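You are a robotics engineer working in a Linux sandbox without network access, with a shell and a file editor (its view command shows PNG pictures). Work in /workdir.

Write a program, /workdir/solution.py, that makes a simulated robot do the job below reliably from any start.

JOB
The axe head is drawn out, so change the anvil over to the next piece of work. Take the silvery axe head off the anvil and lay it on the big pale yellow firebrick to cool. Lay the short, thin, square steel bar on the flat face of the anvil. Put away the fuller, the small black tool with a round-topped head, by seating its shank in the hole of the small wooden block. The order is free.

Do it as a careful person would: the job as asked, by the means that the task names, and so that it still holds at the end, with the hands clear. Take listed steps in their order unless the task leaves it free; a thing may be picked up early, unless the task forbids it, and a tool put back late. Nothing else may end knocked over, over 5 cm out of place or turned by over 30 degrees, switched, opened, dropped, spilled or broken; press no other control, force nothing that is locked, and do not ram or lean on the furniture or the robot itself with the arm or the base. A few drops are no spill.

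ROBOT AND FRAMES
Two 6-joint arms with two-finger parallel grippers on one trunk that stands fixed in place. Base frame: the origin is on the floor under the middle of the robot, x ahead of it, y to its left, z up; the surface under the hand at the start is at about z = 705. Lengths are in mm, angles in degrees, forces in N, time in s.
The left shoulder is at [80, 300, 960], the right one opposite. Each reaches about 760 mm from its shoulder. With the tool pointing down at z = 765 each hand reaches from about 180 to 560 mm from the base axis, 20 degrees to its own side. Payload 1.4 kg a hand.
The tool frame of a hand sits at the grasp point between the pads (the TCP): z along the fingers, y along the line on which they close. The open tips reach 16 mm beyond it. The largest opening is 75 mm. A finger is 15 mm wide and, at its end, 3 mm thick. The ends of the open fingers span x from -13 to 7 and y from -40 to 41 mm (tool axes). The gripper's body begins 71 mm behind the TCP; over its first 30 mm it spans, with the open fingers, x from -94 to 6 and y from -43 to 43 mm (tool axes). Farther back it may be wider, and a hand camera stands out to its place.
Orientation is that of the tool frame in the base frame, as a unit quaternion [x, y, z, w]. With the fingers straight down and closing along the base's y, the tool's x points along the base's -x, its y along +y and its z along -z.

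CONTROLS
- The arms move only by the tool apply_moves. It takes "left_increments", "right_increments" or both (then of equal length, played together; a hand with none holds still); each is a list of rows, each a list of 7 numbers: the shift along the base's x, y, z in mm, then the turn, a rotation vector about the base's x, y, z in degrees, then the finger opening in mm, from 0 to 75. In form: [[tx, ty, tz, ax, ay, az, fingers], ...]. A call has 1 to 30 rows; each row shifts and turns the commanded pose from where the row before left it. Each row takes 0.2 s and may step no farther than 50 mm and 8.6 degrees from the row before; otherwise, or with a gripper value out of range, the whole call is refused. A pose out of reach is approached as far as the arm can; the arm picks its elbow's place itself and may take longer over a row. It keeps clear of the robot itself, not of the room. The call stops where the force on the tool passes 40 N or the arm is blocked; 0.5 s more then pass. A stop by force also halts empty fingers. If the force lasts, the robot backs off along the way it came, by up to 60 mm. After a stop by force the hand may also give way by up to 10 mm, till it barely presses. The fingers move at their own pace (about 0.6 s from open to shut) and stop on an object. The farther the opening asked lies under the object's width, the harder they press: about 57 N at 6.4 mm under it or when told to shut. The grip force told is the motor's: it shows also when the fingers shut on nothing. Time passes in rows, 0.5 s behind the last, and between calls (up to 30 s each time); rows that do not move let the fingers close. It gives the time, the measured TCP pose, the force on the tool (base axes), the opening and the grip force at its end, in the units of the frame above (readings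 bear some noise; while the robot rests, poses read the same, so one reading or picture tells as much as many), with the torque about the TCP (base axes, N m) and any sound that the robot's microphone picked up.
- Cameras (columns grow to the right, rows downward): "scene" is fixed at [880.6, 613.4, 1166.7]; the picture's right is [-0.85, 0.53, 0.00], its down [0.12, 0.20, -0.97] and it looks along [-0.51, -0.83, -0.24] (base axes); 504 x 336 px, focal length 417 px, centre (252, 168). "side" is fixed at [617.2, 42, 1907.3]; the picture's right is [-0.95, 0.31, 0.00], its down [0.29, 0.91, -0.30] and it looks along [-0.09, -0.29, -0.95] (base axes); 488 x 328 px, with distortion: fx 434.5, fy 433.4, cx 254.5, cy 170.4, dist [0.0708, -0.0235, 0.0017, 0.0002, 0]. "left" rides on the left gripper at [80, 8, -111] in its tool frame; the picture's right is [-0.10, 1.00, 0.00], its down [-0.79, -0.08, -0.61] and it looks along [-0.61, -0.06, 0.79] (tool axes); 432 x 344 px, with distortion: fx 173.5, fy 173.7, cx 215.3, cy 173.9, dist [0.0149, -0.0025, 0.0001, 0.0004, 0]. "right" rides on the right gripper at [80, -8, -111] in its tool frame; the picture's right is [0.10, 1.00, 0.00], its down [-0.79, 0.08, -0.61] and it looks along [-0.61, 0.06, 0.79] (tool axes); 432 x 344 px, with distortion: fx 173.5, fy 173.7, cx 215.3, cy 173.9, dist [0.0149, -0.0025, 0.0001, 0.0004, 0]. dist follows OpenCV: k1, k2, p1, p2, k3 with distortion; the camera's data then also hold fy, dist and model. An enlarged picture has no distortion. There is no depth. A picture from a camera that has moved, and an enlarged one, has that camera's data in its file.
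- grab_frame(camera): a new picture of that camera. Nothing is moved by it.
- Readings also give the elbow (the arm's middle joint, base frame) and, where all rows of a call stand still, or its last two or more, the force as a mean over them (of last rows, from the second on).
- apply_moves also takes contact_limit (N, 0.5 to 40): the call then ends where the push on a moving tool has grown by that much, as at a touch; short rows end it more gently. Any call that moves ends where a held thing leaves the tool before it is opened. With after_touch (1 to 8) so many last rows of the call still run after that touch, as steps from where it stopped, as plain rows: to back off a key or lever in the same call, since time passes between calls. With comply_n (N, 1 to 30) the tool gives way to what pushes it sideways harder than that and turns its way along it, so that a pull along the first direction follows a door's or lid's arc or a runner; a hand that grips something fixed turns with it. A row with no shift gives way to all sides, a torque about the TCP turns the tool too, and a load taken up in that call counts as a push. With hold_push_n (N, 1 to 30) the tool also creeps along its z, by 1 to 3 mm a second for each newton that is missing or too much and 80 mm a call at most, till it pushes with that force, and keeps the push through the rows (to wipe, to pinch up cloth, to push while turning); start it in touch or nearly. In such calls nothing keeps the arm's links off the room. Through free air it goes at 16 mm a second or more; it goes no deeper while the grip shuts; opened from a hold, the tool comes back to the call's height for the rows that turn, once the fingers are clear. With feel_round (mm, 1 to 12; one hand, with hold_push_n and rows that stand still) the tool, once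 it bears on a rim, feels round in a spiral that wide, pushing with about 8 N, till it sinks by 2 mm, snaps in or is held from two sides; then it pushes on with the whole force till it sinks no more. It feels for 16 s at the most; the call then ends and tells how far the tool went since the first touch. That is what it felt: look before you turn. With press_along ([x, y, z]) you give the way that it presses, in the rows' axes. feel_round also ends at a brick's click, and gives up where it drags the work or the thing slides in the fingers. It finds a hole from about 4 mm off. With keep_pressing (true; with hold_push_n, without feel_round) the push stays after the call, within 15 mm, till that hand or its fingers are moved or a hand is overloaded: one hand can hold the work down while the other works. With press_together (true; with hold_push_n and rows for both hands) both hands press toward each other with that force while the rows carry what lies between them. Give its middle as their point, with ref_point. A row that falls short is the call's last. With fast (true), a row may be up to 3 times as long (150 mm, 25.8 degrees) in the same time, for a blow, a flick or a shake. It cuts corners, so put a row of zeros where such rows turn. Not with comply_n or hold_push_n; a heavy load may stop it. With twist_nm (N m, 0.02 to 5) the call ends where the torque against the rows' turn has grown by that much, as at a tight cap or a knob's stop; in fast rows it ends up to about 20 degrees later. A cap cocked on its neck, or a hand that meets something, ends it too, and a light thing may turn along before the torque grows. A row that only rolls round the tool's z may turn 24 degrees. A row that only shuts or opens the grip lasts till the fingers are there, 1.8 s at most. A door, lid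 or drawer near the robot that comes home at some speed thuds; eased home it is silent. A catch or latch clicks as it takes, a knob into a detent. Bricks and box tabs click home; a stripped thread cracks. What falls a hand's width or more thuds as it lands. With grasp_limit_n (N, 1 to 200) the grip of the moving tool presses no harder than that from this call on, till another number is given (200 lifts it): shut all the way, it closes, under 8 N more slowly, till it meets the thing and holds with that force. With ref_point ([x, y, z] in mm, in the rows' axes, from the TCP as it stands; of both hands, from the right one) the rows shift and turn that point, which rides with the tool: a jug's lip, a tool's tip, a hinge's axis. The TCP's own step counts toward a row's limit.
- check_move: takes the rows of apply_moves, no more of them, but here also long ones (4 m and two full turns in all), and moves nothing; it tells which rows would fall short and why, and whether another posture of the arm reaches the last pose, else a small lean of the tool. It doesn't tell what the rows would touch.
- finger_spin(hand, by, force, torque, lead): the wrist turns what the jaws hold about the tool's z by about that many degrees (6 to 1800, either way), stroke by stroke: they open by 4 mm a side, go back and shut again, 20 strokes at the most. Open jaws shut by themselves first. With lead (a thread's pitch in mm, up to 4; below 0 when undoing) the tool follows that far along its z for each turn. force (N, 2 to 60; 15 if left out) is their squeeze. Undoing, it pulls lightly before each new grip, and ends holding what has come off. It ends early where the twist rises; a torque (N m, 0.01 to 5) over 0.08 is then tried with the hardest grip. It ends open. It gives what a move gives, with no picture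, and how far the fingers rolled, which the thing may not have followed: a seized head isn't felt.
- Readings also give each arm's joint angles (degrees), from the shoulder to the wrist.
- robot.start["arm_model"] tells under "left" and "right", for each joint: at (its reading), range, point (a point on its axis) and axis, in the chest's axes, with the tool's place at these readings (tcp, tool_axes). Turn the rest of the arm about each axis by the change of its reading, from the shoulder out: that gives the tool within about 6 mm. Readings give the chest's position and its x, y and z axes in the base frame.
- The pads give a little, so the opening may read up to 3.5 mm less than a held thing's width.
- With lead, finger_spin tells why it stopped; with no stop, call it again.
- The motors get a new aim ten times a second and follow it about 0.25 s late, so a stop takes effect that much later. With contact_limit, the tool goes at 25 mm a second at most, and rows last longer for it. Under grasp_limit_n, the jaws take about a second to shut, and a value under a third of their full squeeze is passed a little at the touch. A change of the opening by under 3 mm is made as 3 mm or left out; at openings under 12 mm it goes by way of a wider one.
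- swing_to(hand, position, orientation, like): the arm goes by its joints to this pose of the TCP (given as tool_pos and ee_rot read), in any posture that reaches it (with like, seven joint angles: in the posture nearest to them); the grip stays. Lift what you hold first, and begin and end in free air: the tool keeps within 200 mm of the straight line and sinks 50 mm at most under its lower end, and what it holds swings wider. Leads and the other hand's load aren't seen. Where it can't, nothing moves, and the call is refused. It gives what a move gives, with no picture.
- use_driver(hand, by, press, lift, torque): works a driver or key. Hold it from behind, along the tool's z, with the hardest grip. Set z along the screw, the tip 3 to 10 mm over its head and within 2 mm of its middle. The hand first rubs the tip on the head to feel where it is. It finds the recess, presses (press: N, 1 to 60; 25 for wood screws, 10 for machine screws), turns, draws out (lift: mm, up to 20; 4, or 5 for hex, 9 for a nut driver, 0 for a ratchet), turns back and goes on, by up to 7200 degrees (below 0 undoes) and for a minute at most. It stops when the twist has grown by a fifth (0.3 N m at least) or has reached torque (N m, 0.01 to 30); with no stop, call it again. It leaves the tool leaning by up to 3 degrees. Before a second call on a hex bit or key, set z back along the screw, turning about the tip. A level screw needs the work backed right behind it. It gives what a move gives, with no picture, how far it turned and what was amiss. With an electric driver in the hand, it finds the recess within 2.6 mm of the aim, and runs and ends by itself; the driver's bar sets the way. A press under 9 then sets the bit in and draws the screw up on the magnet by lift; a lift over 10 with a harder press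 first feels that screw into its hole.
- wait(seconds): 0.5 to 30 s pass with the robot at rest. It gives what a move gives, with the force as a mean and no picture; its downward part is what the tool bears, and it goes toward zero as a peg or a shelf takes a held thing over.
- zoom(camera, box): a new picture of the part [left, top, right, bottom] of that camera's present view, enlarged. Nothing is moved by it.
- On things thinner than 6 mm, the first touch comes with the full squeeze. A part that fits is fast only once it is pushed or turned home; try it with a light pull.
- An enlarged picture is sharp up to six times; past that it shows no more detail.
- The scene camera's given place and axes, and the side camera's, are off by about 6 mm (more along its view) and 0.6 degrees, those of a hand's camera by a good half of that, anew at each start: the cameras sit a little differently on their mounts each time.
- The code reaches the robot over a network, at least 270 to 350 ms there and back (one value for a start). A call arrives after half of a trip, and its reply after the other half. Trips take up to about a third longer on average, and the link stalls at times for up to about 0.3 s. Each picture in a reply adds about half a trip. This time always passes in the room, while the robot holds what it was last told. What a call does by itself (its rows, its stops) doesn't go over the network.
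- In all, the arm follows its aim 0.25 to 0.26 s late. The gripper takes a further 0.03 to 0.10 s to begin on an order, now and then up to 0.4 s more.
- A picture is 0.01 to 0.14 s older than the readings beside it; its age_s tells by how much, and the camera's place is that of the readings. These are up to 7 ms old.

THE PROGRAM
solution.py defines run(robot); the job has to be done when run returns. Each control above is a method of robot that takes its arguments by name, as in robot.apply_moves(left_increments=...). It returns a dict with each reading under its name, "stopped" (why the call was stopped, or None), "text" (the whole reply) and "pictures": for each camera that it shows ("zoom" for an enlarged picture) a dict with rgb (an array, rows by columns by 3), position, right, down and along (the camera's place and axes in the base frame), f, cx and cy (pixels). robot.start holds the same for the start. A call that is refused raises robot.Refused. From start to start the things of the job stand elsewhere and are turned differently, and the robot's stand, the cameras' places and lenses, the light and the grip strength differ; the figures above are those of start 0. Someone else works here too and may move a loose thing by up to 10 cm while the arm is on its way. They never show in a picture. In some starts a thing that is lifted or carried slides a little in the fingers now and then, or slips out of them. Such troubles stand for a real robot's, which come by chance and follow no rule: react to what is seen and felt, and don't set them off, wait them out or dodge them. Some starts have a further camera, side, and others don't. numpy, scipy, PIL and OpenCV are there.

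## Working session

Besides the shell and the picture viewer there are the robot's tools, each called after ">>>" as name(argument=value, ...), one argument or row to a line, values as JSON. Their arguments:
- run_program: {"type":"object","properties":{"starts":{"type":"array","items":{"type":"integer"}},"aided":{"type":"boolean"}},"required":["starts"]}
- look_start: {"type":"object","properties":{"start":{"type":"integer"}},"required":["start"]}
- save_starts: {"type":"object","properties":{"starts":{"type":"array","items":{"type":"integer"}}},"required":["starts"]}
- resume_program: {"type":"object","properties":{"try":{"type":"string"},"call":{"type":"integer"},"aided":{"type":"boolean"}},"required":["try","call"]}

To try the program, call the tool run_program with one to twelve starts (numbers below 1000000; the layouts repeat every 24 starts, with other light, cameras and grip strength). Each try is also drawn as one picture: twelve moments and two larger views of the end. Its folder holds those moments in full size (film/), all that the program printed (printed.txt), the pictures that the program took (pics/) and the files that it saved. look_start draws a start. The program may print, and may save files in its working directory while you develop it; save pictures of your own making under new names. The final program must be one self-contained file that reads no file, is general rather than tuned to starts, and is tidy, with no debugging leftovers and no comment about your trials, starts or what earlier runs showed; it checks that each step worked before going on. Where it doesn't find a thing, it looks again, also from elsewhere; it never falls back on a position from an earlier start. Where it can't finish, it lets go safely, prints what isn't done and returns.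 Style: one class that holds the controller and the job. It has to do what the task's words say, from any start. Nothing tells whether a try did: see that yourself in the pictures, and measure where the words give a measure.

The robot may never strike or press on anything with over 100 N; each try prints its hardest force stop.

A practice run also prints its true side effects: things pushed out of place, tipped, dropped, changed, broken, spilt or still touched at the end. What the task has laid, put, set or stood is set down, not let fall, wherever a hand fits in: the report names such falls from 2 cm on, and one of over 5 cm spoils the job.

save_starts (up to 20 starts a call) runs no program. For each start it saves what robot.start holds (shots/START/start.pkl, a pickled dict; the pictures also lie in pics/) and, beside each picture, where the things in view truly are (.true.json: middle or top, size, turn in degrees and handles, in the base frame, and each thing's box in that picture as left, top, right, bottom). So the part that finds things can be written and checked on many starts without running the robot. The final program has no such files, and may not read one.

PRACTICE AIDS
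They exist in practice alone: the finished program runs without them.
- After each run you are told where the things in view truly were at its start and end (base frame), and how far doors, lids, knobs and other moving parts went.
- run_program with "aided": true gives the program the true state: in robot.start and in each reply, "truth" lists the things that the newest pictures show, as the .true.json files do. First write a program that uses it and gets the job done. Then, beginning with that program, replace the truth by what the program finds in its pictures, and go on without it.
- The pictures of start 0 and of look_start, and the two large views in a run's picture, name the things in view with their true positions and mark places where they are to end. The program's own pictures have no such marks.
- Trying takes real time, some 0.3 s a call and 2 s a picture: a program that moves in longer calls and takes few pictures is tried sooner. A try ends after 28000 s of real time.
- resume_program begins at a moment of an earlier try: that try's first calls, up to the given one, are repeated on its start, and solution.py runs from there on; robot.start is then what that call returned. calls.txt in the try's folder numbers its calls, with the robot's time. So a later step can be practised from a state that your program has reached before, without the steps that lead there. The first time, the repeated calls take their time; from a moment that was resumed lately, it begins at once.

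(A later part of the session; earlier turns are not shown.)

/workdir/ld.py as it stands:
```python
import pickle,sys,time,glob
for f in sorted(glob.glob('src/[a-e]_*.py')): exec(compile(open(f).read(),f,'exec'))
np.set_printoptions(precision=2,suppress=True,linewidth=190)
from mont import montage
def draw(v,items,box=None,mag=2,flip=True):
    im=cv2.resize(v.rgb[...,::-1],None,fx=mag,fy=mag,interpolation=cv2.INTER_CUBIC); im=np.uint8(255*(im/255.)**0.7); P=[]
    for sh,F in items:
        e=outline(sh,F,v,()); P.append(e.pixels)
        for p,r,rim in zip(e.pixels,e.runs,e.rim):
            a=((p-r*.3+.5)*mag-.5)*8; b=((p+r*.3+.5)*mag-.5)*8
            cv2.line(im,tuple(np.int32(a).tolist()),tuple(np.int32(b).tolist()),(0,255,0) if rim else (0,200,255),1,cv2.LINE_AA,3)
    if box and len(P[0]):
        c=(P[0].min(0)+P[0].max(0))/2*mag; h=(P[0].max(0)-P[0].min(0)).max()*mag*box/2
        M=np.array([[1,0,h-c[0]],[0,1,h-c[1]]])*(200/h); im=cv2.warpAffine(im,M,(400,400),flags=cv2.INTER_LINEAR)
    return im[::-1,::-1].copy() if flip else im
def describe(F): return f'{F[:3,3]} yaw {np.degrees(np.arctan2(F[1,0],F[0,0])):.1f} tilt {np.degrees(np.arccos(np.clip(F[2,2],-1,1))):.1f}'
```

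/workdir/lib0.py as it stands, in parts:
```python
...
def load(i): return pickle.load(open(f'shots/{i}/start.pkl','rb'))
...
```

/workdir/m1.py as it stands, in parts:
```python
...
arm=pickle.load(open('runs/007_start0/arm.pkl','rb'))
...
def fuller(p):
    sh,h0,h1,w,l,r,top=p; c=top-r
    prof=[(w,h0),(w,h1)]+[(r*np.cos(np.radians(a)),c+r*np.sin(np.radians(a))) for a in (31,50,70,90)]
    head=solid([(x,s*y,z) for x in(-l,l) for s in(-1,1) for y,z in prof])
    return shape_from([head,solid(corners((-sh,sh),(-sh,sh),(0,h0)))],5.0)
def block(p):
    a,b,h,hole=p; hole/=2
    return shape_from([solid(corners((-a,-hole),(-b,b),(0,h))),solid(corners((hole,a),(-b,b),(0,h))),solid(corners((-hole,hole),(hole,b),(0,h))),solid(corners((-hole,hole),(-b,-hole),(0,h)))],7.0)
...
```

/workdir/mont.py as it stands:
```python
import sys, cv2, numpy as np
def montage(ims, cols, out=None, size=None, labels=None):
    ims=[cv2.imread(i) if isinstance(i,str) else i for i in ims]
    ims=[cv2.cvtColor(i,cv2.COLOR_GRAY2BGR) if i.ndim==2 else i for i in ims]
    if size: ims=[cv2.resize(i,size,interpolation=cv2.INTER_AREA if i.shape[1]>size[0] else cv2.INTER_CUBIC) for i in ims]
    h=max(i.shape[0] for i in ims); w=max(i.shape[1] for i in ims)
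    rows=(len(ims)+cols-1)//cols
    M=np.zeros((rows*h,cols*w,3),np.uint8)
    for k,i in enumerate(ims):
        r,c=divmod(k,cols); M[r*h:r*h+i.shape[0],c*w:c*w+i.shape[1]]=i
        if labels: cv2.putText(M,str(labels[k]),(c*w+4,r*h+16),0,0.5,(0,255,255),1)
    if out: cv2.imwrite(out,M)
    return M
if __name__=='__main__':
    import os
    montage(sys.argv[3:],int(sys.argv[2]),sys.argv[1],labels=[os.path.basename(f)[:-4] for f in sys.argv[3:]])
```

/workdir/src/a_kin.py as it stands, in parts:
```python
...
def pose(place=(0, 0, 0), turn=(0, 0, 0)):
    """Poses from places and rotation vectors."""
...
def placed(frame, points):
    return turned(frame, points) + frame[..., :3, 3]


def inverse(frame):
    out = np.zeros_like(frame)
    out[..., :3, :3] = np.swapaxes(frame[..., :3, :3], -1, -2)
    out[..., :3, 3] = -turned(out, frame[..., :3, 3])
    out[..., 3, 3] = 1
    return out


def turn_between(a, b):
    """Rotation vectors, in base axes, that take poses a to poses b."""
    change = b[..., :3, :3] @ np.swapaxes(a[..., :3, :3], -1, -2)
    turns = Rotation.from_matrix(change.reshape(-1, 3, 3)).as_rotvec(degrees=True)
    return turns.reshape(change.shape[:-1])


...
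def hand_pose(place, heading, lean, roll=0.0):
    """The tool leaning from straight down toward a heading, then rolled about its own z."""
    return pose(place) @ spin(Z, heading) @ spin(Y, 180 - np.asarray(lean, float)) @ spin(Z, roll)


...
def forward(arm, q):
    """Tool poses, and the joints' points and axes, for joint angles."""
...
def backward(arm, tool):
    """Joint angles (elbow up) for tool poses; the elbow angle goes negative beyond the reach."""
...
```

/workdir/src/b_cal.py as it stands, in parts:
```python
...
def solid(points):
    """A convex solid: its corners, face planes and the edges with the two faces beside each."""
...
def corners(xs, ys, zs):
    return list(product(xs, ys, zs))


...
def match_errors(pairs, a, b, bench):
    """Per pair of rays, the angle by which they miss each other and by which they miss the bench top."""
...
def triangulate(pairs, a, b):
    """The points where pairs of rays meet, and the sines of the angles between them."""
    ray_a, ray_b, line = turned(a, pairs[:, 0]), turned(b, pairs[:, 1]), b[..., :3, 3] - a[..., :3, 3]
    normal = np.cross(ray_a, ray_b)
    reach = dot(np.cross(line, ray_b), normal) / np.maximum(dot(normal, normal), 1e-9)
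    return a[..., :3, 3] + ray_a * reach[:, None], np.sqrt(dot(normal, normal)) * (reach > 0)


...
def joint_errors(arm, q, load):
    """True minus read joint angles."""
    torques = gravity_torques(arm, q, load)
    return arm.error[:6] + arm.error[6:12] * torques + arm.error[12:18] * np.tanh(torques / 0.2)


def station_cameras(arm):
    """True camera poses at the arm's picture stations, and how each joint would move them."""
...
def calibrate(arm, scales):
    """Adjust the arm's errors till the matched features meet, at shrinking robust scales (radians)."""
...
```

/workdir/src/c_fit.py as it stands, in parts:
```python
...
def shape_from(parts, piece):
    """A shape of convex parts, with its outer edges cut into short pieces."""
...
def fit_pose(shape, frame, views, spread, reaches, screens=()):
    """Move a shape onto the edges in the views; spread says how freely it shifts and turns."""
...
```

View /workdir/pics/a.png

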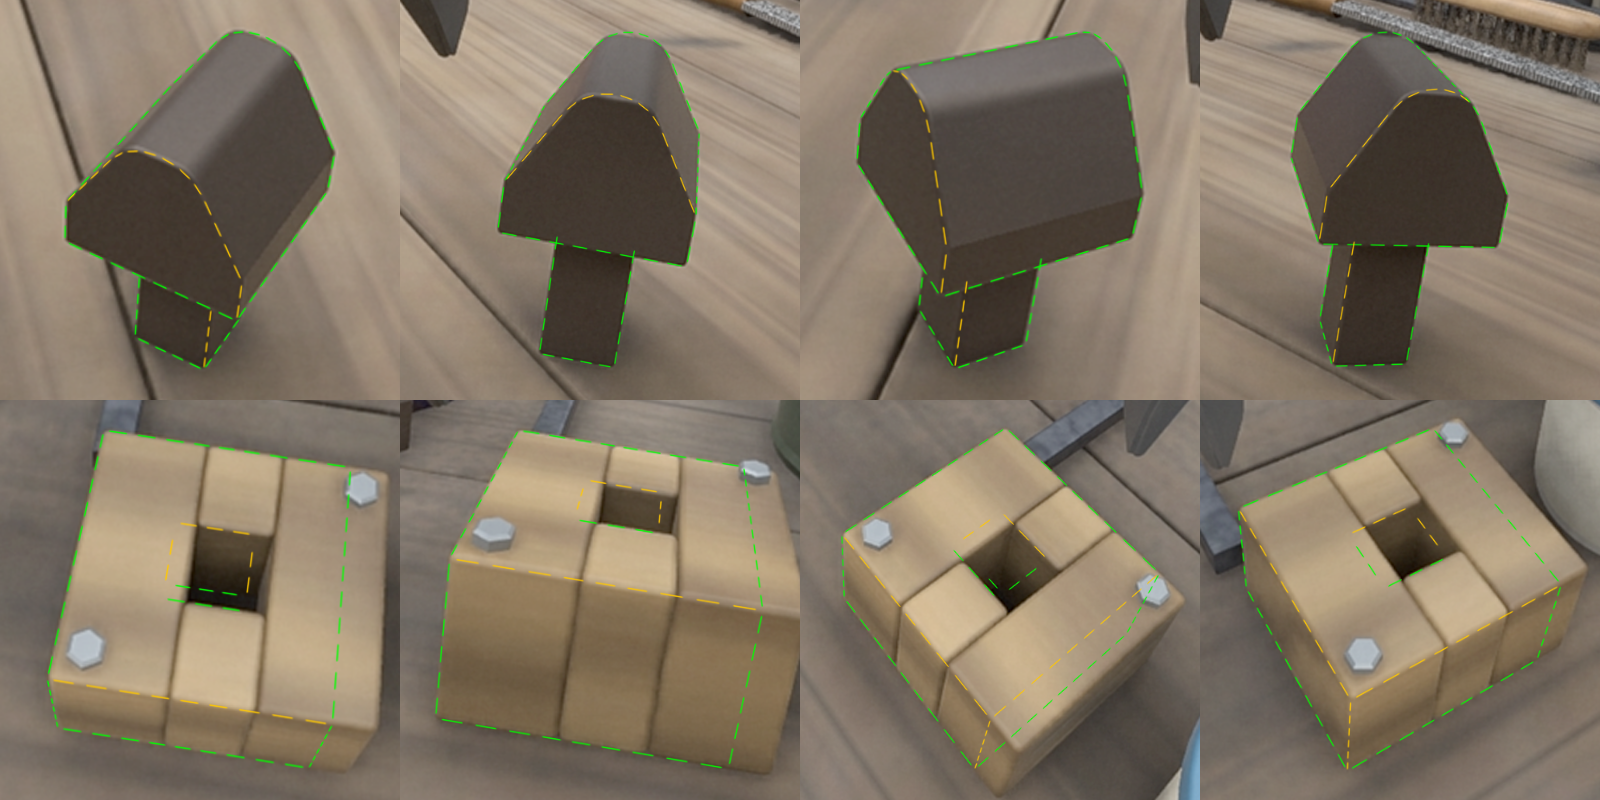

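```bash
cd /workdir && cat > m2.py <<'EOF'
exec(open('m1.py').read().split("if __name__")[0])
SC=[0.04,0.02,0.01,0.006,0.004,0.003,0.002,0.002,0.0015,0.0015,0.0015]
FU=fuller([9,36,47,20,22,11.4,70]); BL=block([40,35,44,21])
def check():
    C=station_cameras(arm)[0]; e=match_errors(arm.pairs,C[arm.links[:,0]],C[arm.links[:,1]],BENCH_Z+arm.error[-1])
    print(' med',np.median(abs(e[:,0]))*250,'onbench',np.mean(abs(e[:,1])<0.003),'slack rms',np.sqrt((np.array([s.slack for s in arm.stations])**2).mean(0)))
    print('  off',arm.error[:6],'sag',arm.error[6:12],'play',arm.error[12:18],'\n  cam',arm.error[18:24],'bench',arm.error[-1])
    for sh,T,ids in((FU,pose([537,14,705]),(24,26,28,30)),(BL,pose([460,-460,705],[0,0,-135]),(32,34,36,38))):
        V=[arm.views[i] for i in ids]
        r=max((fit_pose(sh,pose(d)@T,V,[20,20,20,2,2,10],[12,12,8,8,4,2,2]) for d in ([0,0,0],[-10,-3,-7])),key=lambda r:r.score); print('   all',r.frame[:3,3]-T[:3,3],turn_between(T,r.frame),round(r.score,2),[ (fit_pose(sh,r.frame,[v],[5,5,5,1,1,1],[3,2,1.5]).frame[:3,3]-T[:3,3]).round(1).tolist() for v in V])
    P,sn=triangulate(arm.pairs,C[arm.links[:,0]],C[arm.links[:,1]]); L=placed(inverse(pose([682,-401,920],[0,0,-79])),P)
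    k=(sn>0.1)&(abs(e[:,0])<.003)&(abs(L[:,0])<180)&(abs(L[:,1])<60)&(abs(L[:,2])<40); print('   anvil dz',np.median(L[k,2]))
if __name__=='__main__':
  keep=(arm.links!=8).all(1); arm.pairs=arm.pairs[keep]; arm.links=arm.links[keep]
  for name,ch in (('base',{}),('bench',{24:.3}),('cam',{18:2,19:2,20:6}),('sag',{7:.15,8:.2}),('play',{13:.3,14:.3,15:.3,16:.3,17:.3})):
    for k,v in ch.items(): ERROR_SPREAD[k]=v
    arm.error[:]=0
    for s in arm.stations: s.slack[:]=0
    calibrate(arm,SC+SC[-4:]); print(name); check()
EOF
python3 m2.py
```

```text
base
 med 0.21744803757403144 onbench 0.15306859205776174 slack rms [0.07 0.05 0.05 0.05 0.05 0.05]
  off [ 0.    1.44 -0.97  3.21  1.96 -2.37] sag [ 0.    0.07 -0.05  0.24  0.12 -0.  ] play [ 0.  0. -0.  0.  0. -0.] 
  cam [ 0.64  1.26 -3.45  0.14  0.16  0.05] bench -3.2747290306666765
   all [-13.12  -3.66 -12.27] [-0.03  1.39 -0.36] 0.65 [[-12.2, -4.8, -11.6], [-14.6, -3.0, -11.4], [-13.7, -4.3, -11.4], [-14.0, -3.5, -11.7]]
   all [-15.44  -8.58  -7.5 ] [-0.38  1.34 -0.22] 0.61 [[-15.4, -8.7, -7.8], [-11.4, -10.0, -6.2], [-15.3, -8.6, -8.0], [-15.5, -9.0, -7.9]]
   anvil dz -12.652806406112688
bench
 med 0.2187376557207013 onbench 0.15054151624548737 slack rms [0.08 0.04 0.05 0.05 0.06 0.05]
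  off [ 0.    1.18 -0.99  3.35  1.95 -2.38] sag [ 0.    0.07 -0.04  0.17  0.07 -0.  ] play [ 0.  0. -0.  0.  0. -0.] 
  cam [ 0.55  1.98 -3.93  0.14  0.16  0.05] bench -0.04625805246082799
   all [-12.98  -3.44 -10.06] [ 0.02  1.36 -0.37] 0.64 [[-11.9, -4.8, -9.2], [-14.7, -2.8, -9.1], [-13.6, -4.1, -9.0], [-14.1, -3.2, -9.3]]
   all [-15.35  -8.47  -5.12] [-0.33  1.26 -0.21] 0.61 [[-15.3, -8.6, -5.5], [-10.7, -10.0, -3.6], [-15.1, -8.5, -5.7], [-15.4, -9.0, -5.5]]
   anvil dz -9.915606405562869
cam
 med 0.21981287760021548 onbench 0.1512635379061372 slack rms [0.07 0.05 0.05 0.05 0.06 0.05]
  off [ 0.    1.14 -0.99  3.36  1.95 -2.35] sag [ 0.    0.08 -0.04  0.18  0.06 -0.  ] play [ 0.  0. -0.  0.  0. -0.] 
  cam [ 0.47  1.68 -3.99  0.12  0.17  0.04] bench -0.048621608544448705
   all [-12.97  -3.48 -10.01] [ 0.04  1.35 -0.35] 0.65 [[-12.1, -4.9, -9.1], [-14.7, -2.9, -9.0], [-13.6, -4.2, -8.9], [-14.1, -3.2, -9.2]]
   all [-15.48  -8.49  -5.04] [-0.35  1.23 -0.22] 0.61 [[-15.4, -8.6, -5.4], [-10.7, -10.1, -3.6], [-15.3, -8.5, -5.6], [-15.5, -9.0, -5.4]]
   anvil dz -9.840807373577945
sag
 med 0.21797354603014427 onbench 0.15306859205776174 slack rms [0.07 0.04 0.05 0.05 0.06 0.05]
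  off [ 0.    0.88 -0.62  3.37  1.95 -2.34] sag [ 0.    0.1  -0.11  0.2   0.05 -0.  ] play [ 0.  0. -0.  0.  0. -0.] 
  cam [ 0.44  1.73 -4.04  0.13  0.17  0.04] bench -0.04979844530288811
   all [-12.89  -3.46  -9.56] [ 0.05  1.27 -0.29] 0.63 [[-12.0, -4.7, -8.6], [-14.7, -2.8, -8.6], [-13.5, -4.1, -8.4], [-14.1, -3.2, -8.9]]
   all [-15.46  -8.5   -4.58] [-0.35  1.19 -0.24] 0.61 [[-15.4, -8.6, -4.9], [-11.0, -10.0, -3.2], [-15.3, -8.5, -5.2], [-15.5, -8.9, -5.0]]
   anvil dz -9.142400095737457
play
 med 0.2174037716333566 onbench 0.15090252707581228 slack rms [0.07 0.04 0.05 0.05 0.05 0.05]
  off [ 0.    0.86 -0.66  3.21  1.96 -2.34] sag [ 0.    0.1  -0.1   0.17  0.04 -0.  ] play [ 0.    0.03 -0.01  0.18  0.02 -0.  ] 
  cam [ 0.46  1.66 -3.95  0.14  0.17  0.04] bench -0.045473434451655075
   all [-12.81  -3.45  -9.89] [ 0.03  1.28 -0.29] 0.63 [[-12.0, -4.7, -8.8], [-14.7, -2.8, -8.9], [-13.4, -4.2, -8.7], [-14.0, -3.2, -9.2]]
   all [-15.37  -8.61  -4.9 ] [-0.39  1.21 -0.24] 0.61 [[-15.3, -8.7, -5.2], [-10.8, -10.0, -3.4], [-15.2, -8.6, -5.4], [-15.4, -9.0, -5.2]]
   anvil dz -9.470312628239071
```

```bash
cd /workdir && cat > m3.py <<'EOF'
exec(open('m2.py').read().split("if __name__=='__main__':\n  keep")[0])
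BL=block([39,35,44,21])
keep=(arm.links!=8).all(1); arm.pairs=arm.pairs[keep]; arm.links=arm.links[keep]
import matplotlib; matplotlib.use('Agg'); import matplotlib.pyplot as plt
fig,ax=plt.subplots(3,2,figsize=(16,11))
for n,(name,ch) in enumerate((('bench',{24:.3,18:2,19:2,20:6}),('j2',{1:.05,2:.05,7:.03,8:.03}),('j2',{1:.01,2:.01,7:.001,8:.001}))):
    for k,v in ch.items(): ERROR_SPREAD[k]=v
    arm.error[:]=0
    for s in arm.stations: s.slack[:]=0
    calibrate(arm,SC+SC[-4:]); print(name); check()
    C=station_cameras(arm)[0]; e=match_errors(arm.pairs,C[arm.links[:,0]],C[arm.links[:,1]],705)
    P,sn=triangulate(arm.pairs,C[arm.links[:,0]],C[arm.links[:,1]]); k=(sn>0.12)&(abs(e[:,0])<.003)&(abs(P[:,2]-705)<25)
    ax[n,0].scatter(np.hypot(P[k,0]-60,P[k,1]+300),P[k,2],c=P[k,1],s=6); ax[n,0].grid(); ax[n,1].scatter(P[k,1],P[k,0],c=P[k,2],s=6,cmap='jet')
plt.tight_layout(); plt.savefig('pics/a.png')
EOF
python3 m3.py
```

```text
Traceback (most recent call last):
  File "/workdir/m3.py", line 4, in <module>
    import matplotlib; matplotlib.use('Agg'); import matplotlib.pyplot as plt
    ^^^^^^^^^^^^^^^^^
ModuleNotFoundError: No module named 'matplotlib'
```

```bash
cd /workdir && cat >> ld.py <<'EOF'
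def scatter(x,y,c,xr,yr,size=(800,400),step=(50,5)):
    im=np.full((size[1],size[0],3),255,np.uint8); u=lambda x:int((x-xr[0])/(xr[1]-xr[0])*size[0]); w=lambda y:int((yr[1]-y)/(yr[1]-yr[0])*size[1])
    for g in np.arange(np.ceil(xr[0]/step[0])*step[0],xr[1],step[0]): cv2.line(im,(u(g),0),(u(g),size[1]),(220,220,220)); cv2.putText(im,f'{g:g}',(u(g),size[1]-4),0,.4,(0,0,0))
    for g in np.arange(np.ceil(yr[0]/step[1])*step[1],yr[1],step[1]): cv2.line(im,(0,w(g)),(size[0],w(g)),(220,220,220)); cv2.putText(im,f'{g:g}',(0,w(g)),0,.4,(0,0,0))
    c=np.asarray(c,float); col=cv2.applyColorMap(np.uint8(255*(c-c.min())/(np.ptp(c)+1e-9))[:,None],cv2.COLORMAP_JET)[:,0]
    for a,b,k in zip(x,y,col): cv2.circle(im,(u(a),w(b)),2,k.tolist(),-1)
    return im
EOF
cat > m3.py <<'EOF'
exec(open('m2.py').read().split("if __name__=='__main__':\n  keep")[0])
BL=block([39,35,44,21])
keep=(arm.links!=8).all(1); arm.pairs=arm.pairs[keep]; arm.links=arm.links[keep]; ims=[]
for n,(name,ch) in enumerate((('bench',{24:.3,18:2,19:2,20:6}),('j2',{1:.05,2:.05,7:.03,8:.03}),('j2',{1:.01,2:.01,7:.001,8:.001}))):
    for k,v in ch.items(): ERROR_SPREAD[k]=v
    arm.error[:]=0
    for s in arm.stations: s.slack[:]=0
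    calibrate(arm,SC+SC[-4:]); print(name); check()
    C=station_cameras(arm)[0]; e=match_errors(arm.pairs,C[arm.links[:,0]],C[arm.links[:,1]],705)
    P,sn=triangulate(arm.pairs,C[arm.links[:,0]],C[arm.links[:,1]]); k=(sn>0.12)&(abs(e[:,0])<.003)&(abs(P[:,2]-705)<25)
    ims+=[scatter(np.hypot(P[k,0]-60,P[k,1]+300),P[k,2],P[k,1],(100,900),(680,730)),scatter(P[k,1],P[k,0],P[k,2],(-800,500),(100,900),step=(100,100))]
montage(ims,2,'pics/a.png')
EOF
python3 m3.py
```

```text
bench
 med 0.21981287760021548 onbench 0.1512635379061372 slack rms [0.07 0.05 0.05 0.05 0.06 0.05]
  off [ 0.    1.14 -0.99  3.36  1.95 -2.35] sag [ 0.    0.08 -0.04  0.18  0.06 -0.  ] play [ 0.  0. -0.  0.  0. -0.] 
  cam [ 0.47  1.68 -3.99  0.12  0.17  0.04] bench -0.048621608544448705
   all [-12.97  -3.48 -10.01] [ 0.04  1.35 -0.35] 0.65 [[-12.1, -4.9, -9.1], [-14.7, -2.9, -9.0], [-13.6, -4.2, -8.9], [-14.1, -3.2, -9.2]]
   all [-14.94  -6.49  -1.89] [ 1.26 -0.66  0.27] 0.48 [[-15.2, -6.9, -2.0], [-12.6, -7.0, -1.7], [-14.6, -7.1, -4.5], [-15.1, -6.9, -3.0]]
   anvil dz -9.840807373577945
j2
 med 0.22720990371865468 onbench 0.17689530685920576 slack rms [0.09 0.04 0.05 0.04 0.07 0.06]
  off [ 0.    0.01 -0.01  3.    1.88 -2.29] sag [ 0.    0.06 -0.02  0.36 -0.14 -0.  ] play [ 0.  0. -0.  0. -0. -0.] 
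  cam [ 0.11  1.27 -3.77  0.07  0.16  0.05] bench -0.04840741289111992
   all [-14.62  -5.15  -3.25] [ 0.35  0.85 -0.72] 0.61 [[-13.3, -5.6, -3.5], [-15.5, -4.0, -3.3], [-14.7, -4.9, -2.9], [-14.8, -5.3, -3.3]]
   all [-16.86  -7.35   0.52] [-0.65  0.8  -0.45] 0.59 [[-17.0, -7.5, 0.6], [-16.7, -7.1, 0.9], [-17.3, -7.8, -0.0], [-16.6, -7.0, 0.5]]
   anvil dz -3.763071331901301
j2
 med 0.2342685892813367 onbench 0.17545126353790613 slack rms [0.09 0.08 0.07 0.04 0.08 0.06]
  off [ 0.    0.    0.    3.01  1.88 -2.26] sag [ 0.    0.    0.    0.49  0.04 -0.  ] play [ 0.  0.  0.  0.  0. -0.] 
  cam [ 0.18  0.01 -3.24  0.09  0.16  0.04] bench 0.042999862572021055
   all [-12.88  -4.24  -0.69] [ 0.7   0.88 -0.72] 0.6 [[-13.1, -5.7, -1.1], [-14.5, -3.0, 0.6], [-13.5, -5.3, -0.1], [-13.6, -3.8, 0.4]]
   all [-16.57  -7.6    1.17] [-0.77  0.66 -0.54] 0.6 [[-16.9, -7.6, 2.1], [-16.6, -7.1, 1.5], [-17.4, -8.1, 1.4], [-16.3, -6.7, 2.0]]
   anvil dz -1.1886710462783867
```

View /workdir/pics/a.png

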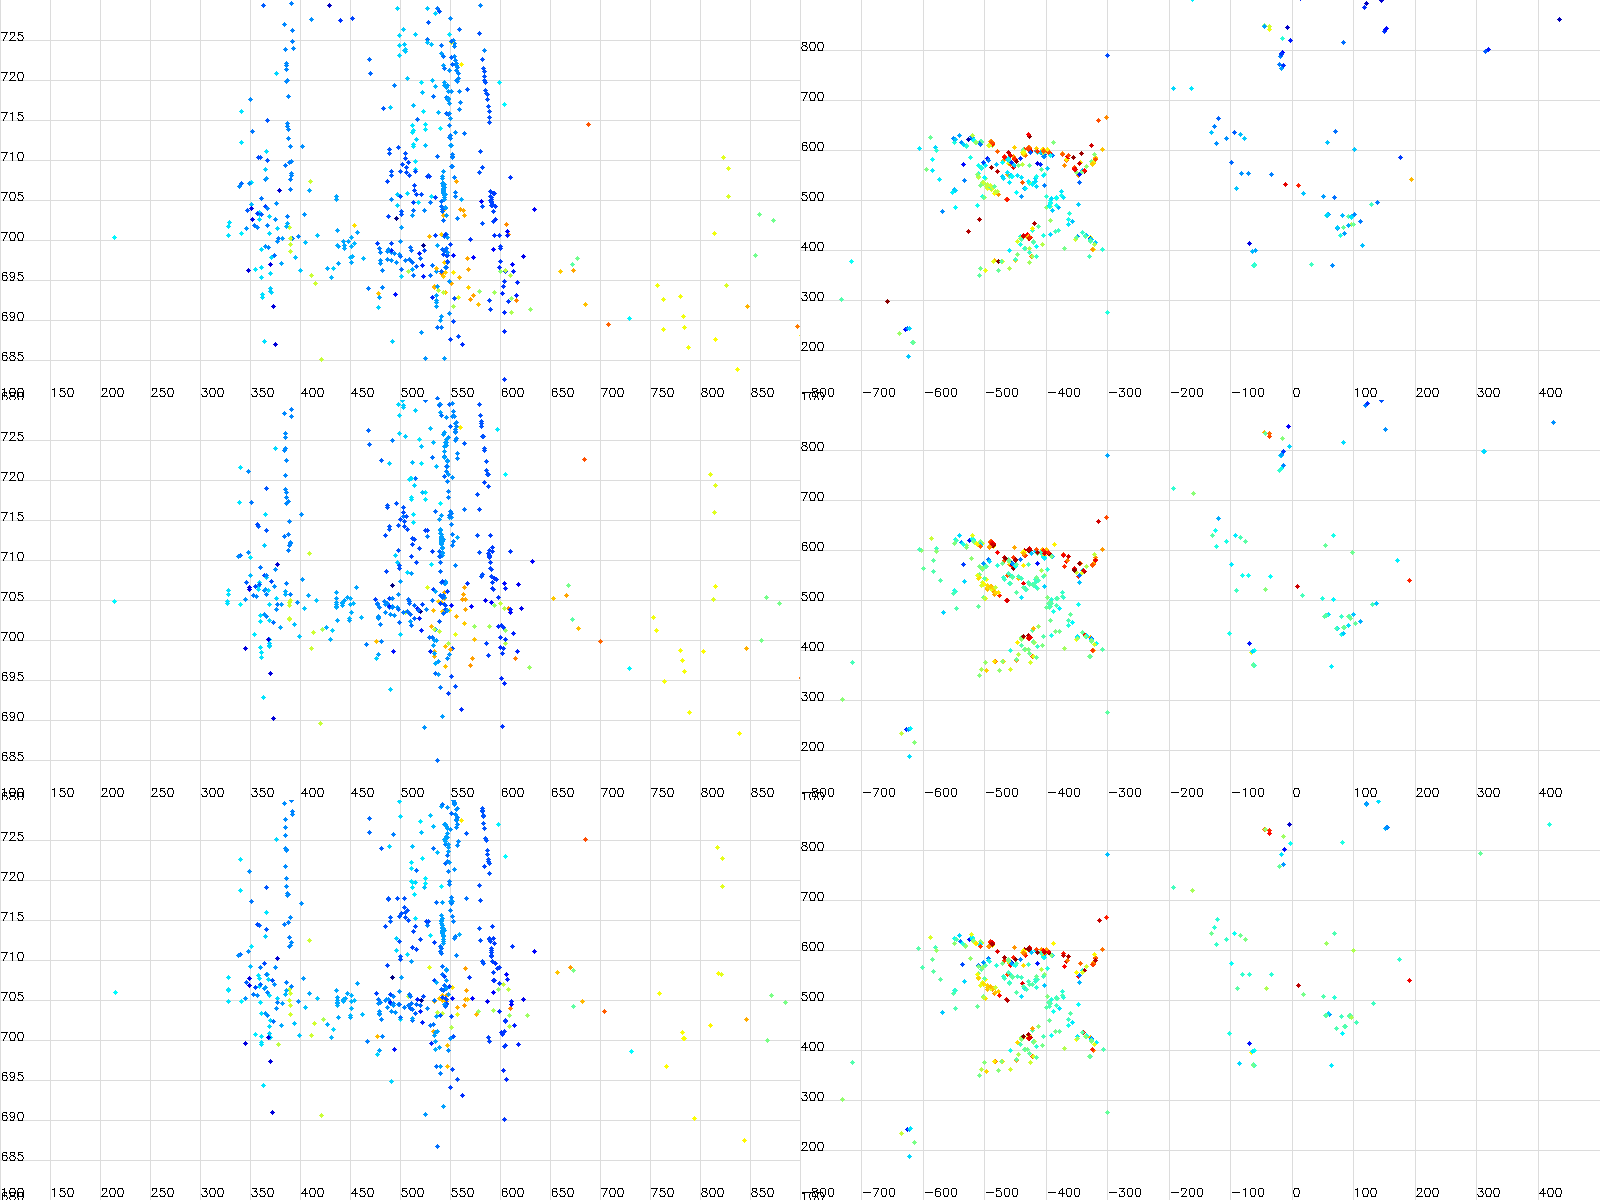

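```bash
cd /workdir && cat > m4.py <<'EOF'
exec(open('m2.py').read().split("if __name__=='__main__':\n  keep")[0])
BR=shape_from([solid(corners((-115,115),(-57,57),(0,64)))],12.)
E0=ERROR_SPREAD.copy(); ims=[]
for name in ('005_start1','005_start5','007_start0'):
  arm=pickle.load(open(f'runs/{name}/arm.pkl','rb'))
  for v in arm.views: v.tone=np.log(v.rgb.astype(np.float32)+12)
  if name[2]=='7': keep=(arm.links!=8).all(1); arm.pairs=arm.pairs[keep]; arm.links=arm.links[keep]; arm.views=[v for v in arm.views if v.station!=8]
  T=arm.views[0].p['truth']; ERROR_SPREAD[:]=E0
  for ch in ({18:2,19:2,20:6},{1:.3,2:.3,7:.03,8:.03,24:2},{1:.01,2:.01,7:.001,8:.001}):
    for k,v in ch.items(): ERROR_SPREAD[k]=v
    arm.error[:]=0
    for s in arm.stations: s.slack[:]=0
    calibrate(arm,SC+SC[-4:])
    C=station_cameras(arm)[0]; e=match_errors(arm.pairs,C[arm.links[:,0]],C[arm.links[:,1]],705+arm.error[-1])
    print(name,'med %.3f'%(np.median(abs(e[:,0]))*250),'onb %.2f'%np.mean(abs(e[:,1])<0.003),'slack',np.sqrt((np.array([s.slack for s in arm.stations])**2).mean(0)),'off',arm.error[:6],'sag',arm.error[7:11],'cam',arm.error[18:25])
    q0=backward(arm,hand_pose([398,-300,885],0,0)); ref=forward(arm,q0+joint_errors(arm,q0,0))[0][:3,3]-[398,-300,885]
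    t=T['yellow firebrick']; G=pose(np.array(t['centre'])-[0,0,32],[0,0,t['yaw']])
    r=fit_pose(BR,pose(ref)@G,arm.views,[20,20,20,2,2,10],[15,12,8,8,4,2,2])
    P,sn=triangulate(arm.pairs,C[arm.links[:,0]],C[arm.links[:,1]]); L=placed(inverse(pose(T['anvil face']['top'],[0,0,-79])),P)
    k=(sn>0.1)&(abs(e[:,0])<.003)&(abs(L[:,0])<180)&(abs(L[:,1])<60)&(abs(L[:,2])<40)
    print('    ref',ref,'brick',r.frame[:3,3]-G[:3,3],turn_between(G,r.frame),round(r.score,2),'anvil',np.median(L[k,2]).round(1))
    k=(sn>0.12)&(abs(e[:,0])<.003)&(abs(P[:,2]-705)<25); ims.append(scatter(np.hypot(P[k,0]-60,P[k,1]+300),P[k,2],P[k,1],(100,900),(685,725),(600,300),(100,5)))
montage(ims,3,'pics/a.png')
EOF
python3 m4.py
```

```text
005_start1 med 0.231 onb 0.21 slack [0.12 0.06 0.03 0.05 0.07 0.06] off [0.   0.04 0.58 2.71 0.19 3.7 ] sag [0.04 0.02 0.45 0.19] cam [ 0.19  0.55 -3.86 -0.05 -0.02  0.06 -0.05]
    ref [-15.61   2.3   -1.65] brick [-18.53   0.9   -4.86] [-0.26  0.55  0.06] 0.74 anvil -6.7
005_start1 med 0.232 onb 0.21 slack [0.12 0.06 0.03 0.05 0.06 0.06] off [0.   0.16 0.32 2.86 0.18 3.7 ] sag [0.03 0.02 0.44 0.19] cam [ 0.05  0.56 -3.81 -0.04 -0.03  0.06 -0.2 ]
    ref [-14.95   2.33  -0.96] brick [-17.86   0.87  -4.25] [-0.24  0.47  0.07] 0.75 anvil -5.8
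005_start1 med 0.237 onb 0.20 slack [0.12 0.08 0.07 0.07 0.06 0.07] off [0.   0.   0.   3.34 0.14 3.7 ] sag [0.   0.   0.4  0.19] cam [-0.38  0.9  -3.64  0.01 -0.07  0.07  2.09]
    ref [-14.18   2.44   3.01] brick [-16.48   0.66   0.01] [-0.15  0.13  0.08] 0.76 anvil -0.4
005_start5 med 0.266 onb 0.20 slack [0.09 0.03 0.02 0.03 0.07 0.05] off [0.   0.27 0.57 1.19 1.6  2.95] sag [0.03 0.02 0.39 0.28] cam [-0.43  0.53  9.65  0.13 -0.1   0.03  0.64]
    ref [-9.47 -2.38 -4.04] brick [-11.33  -4.    -6.82] [-0.46  0.81 -0.51] 0.73 anvil -10.2
005_start5 med 0.266 onb 0.20 slack [0.11 0.04 0.03 0.03 0.07 0.06] off [0.   0.21 0.29 1.38 1.62 2.96] sag [0.03 0.02 0.37 0.16] cam [-0.65  0.49  9.96  0.15 -0.09  0.05 -0.61]
    ref [-8.65 -2.43 -2.61] brick [-10.23  -3.6   -5.82] [-0.01  0.84 -0.45] 0.74 anvil -8.6
005_start5 med 0.276 onb 0.20 slack [0.11 0.06 0.06 0.05 0.05 0.07] off [0.   0.   0.   1.76 1.65 2.99] sag [0.   0.   0.41 0.14] cam [-1.1  -0.48 10.16  0.14 -0.11  0.07  1.52]
    ref [-7.63 -2.48  1.51] brick [-8.53 -3.86 -1.67] [ 0.19  0.24 -0.46] 0.73 anvil -3.1
007_start0 med 0.217 onb 0.15 slack [0.07 0.05 0.05 0.05 0.05 0.05] off [ 0.    1.45 -0.98  3.2   1.96 -2.35] sag [ 0.07 -0.05  0.25  0.11] cam [ 0.55  1.17 -3.47  0.14  0.18  0.03 -3.53]
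    ref [-9.77 -7.45 -3.95] brick [-14.38  -6.85 -10.71] [ 0.41  1.35 -0.02] 0.75 anvil -12.7
007_start0 med 0.228 onb 0.17 slack [0.09 0.04 0.05 0.04 0.07 0.06] off [ 0.    0.35 -0.21  3.02  1.9  -2.29] sag [ 0.06 -0.02  0.36 -0.11] cam [ 0.19  1.01 -3.53  0.07  0.16  0.05 -1.52]
    ref [-12.4   -7.22  -0.5 ] brick [-15.31  -6.93  -5.27] [ 0.36  1.08 -0.19] 0.79 anvil -5.8
007_start0 med 0.233 onb 0.18 slack [0.09 0.08 0.07 0.04 0.08 0.06] off [ 0.    0.    0.    3.04  1.88 -2.26] sag [0.   0.   0.47 0.  ] cam [ 0.16  0.35 -3.44  0.08  0.16  0.04  0.85]
    ref [-13.08  -7.14   2.89] brick [-14.58  -6.98  -1.84] [ 0.15  0.42 -0.35] 0.78 anvil -0.7
```

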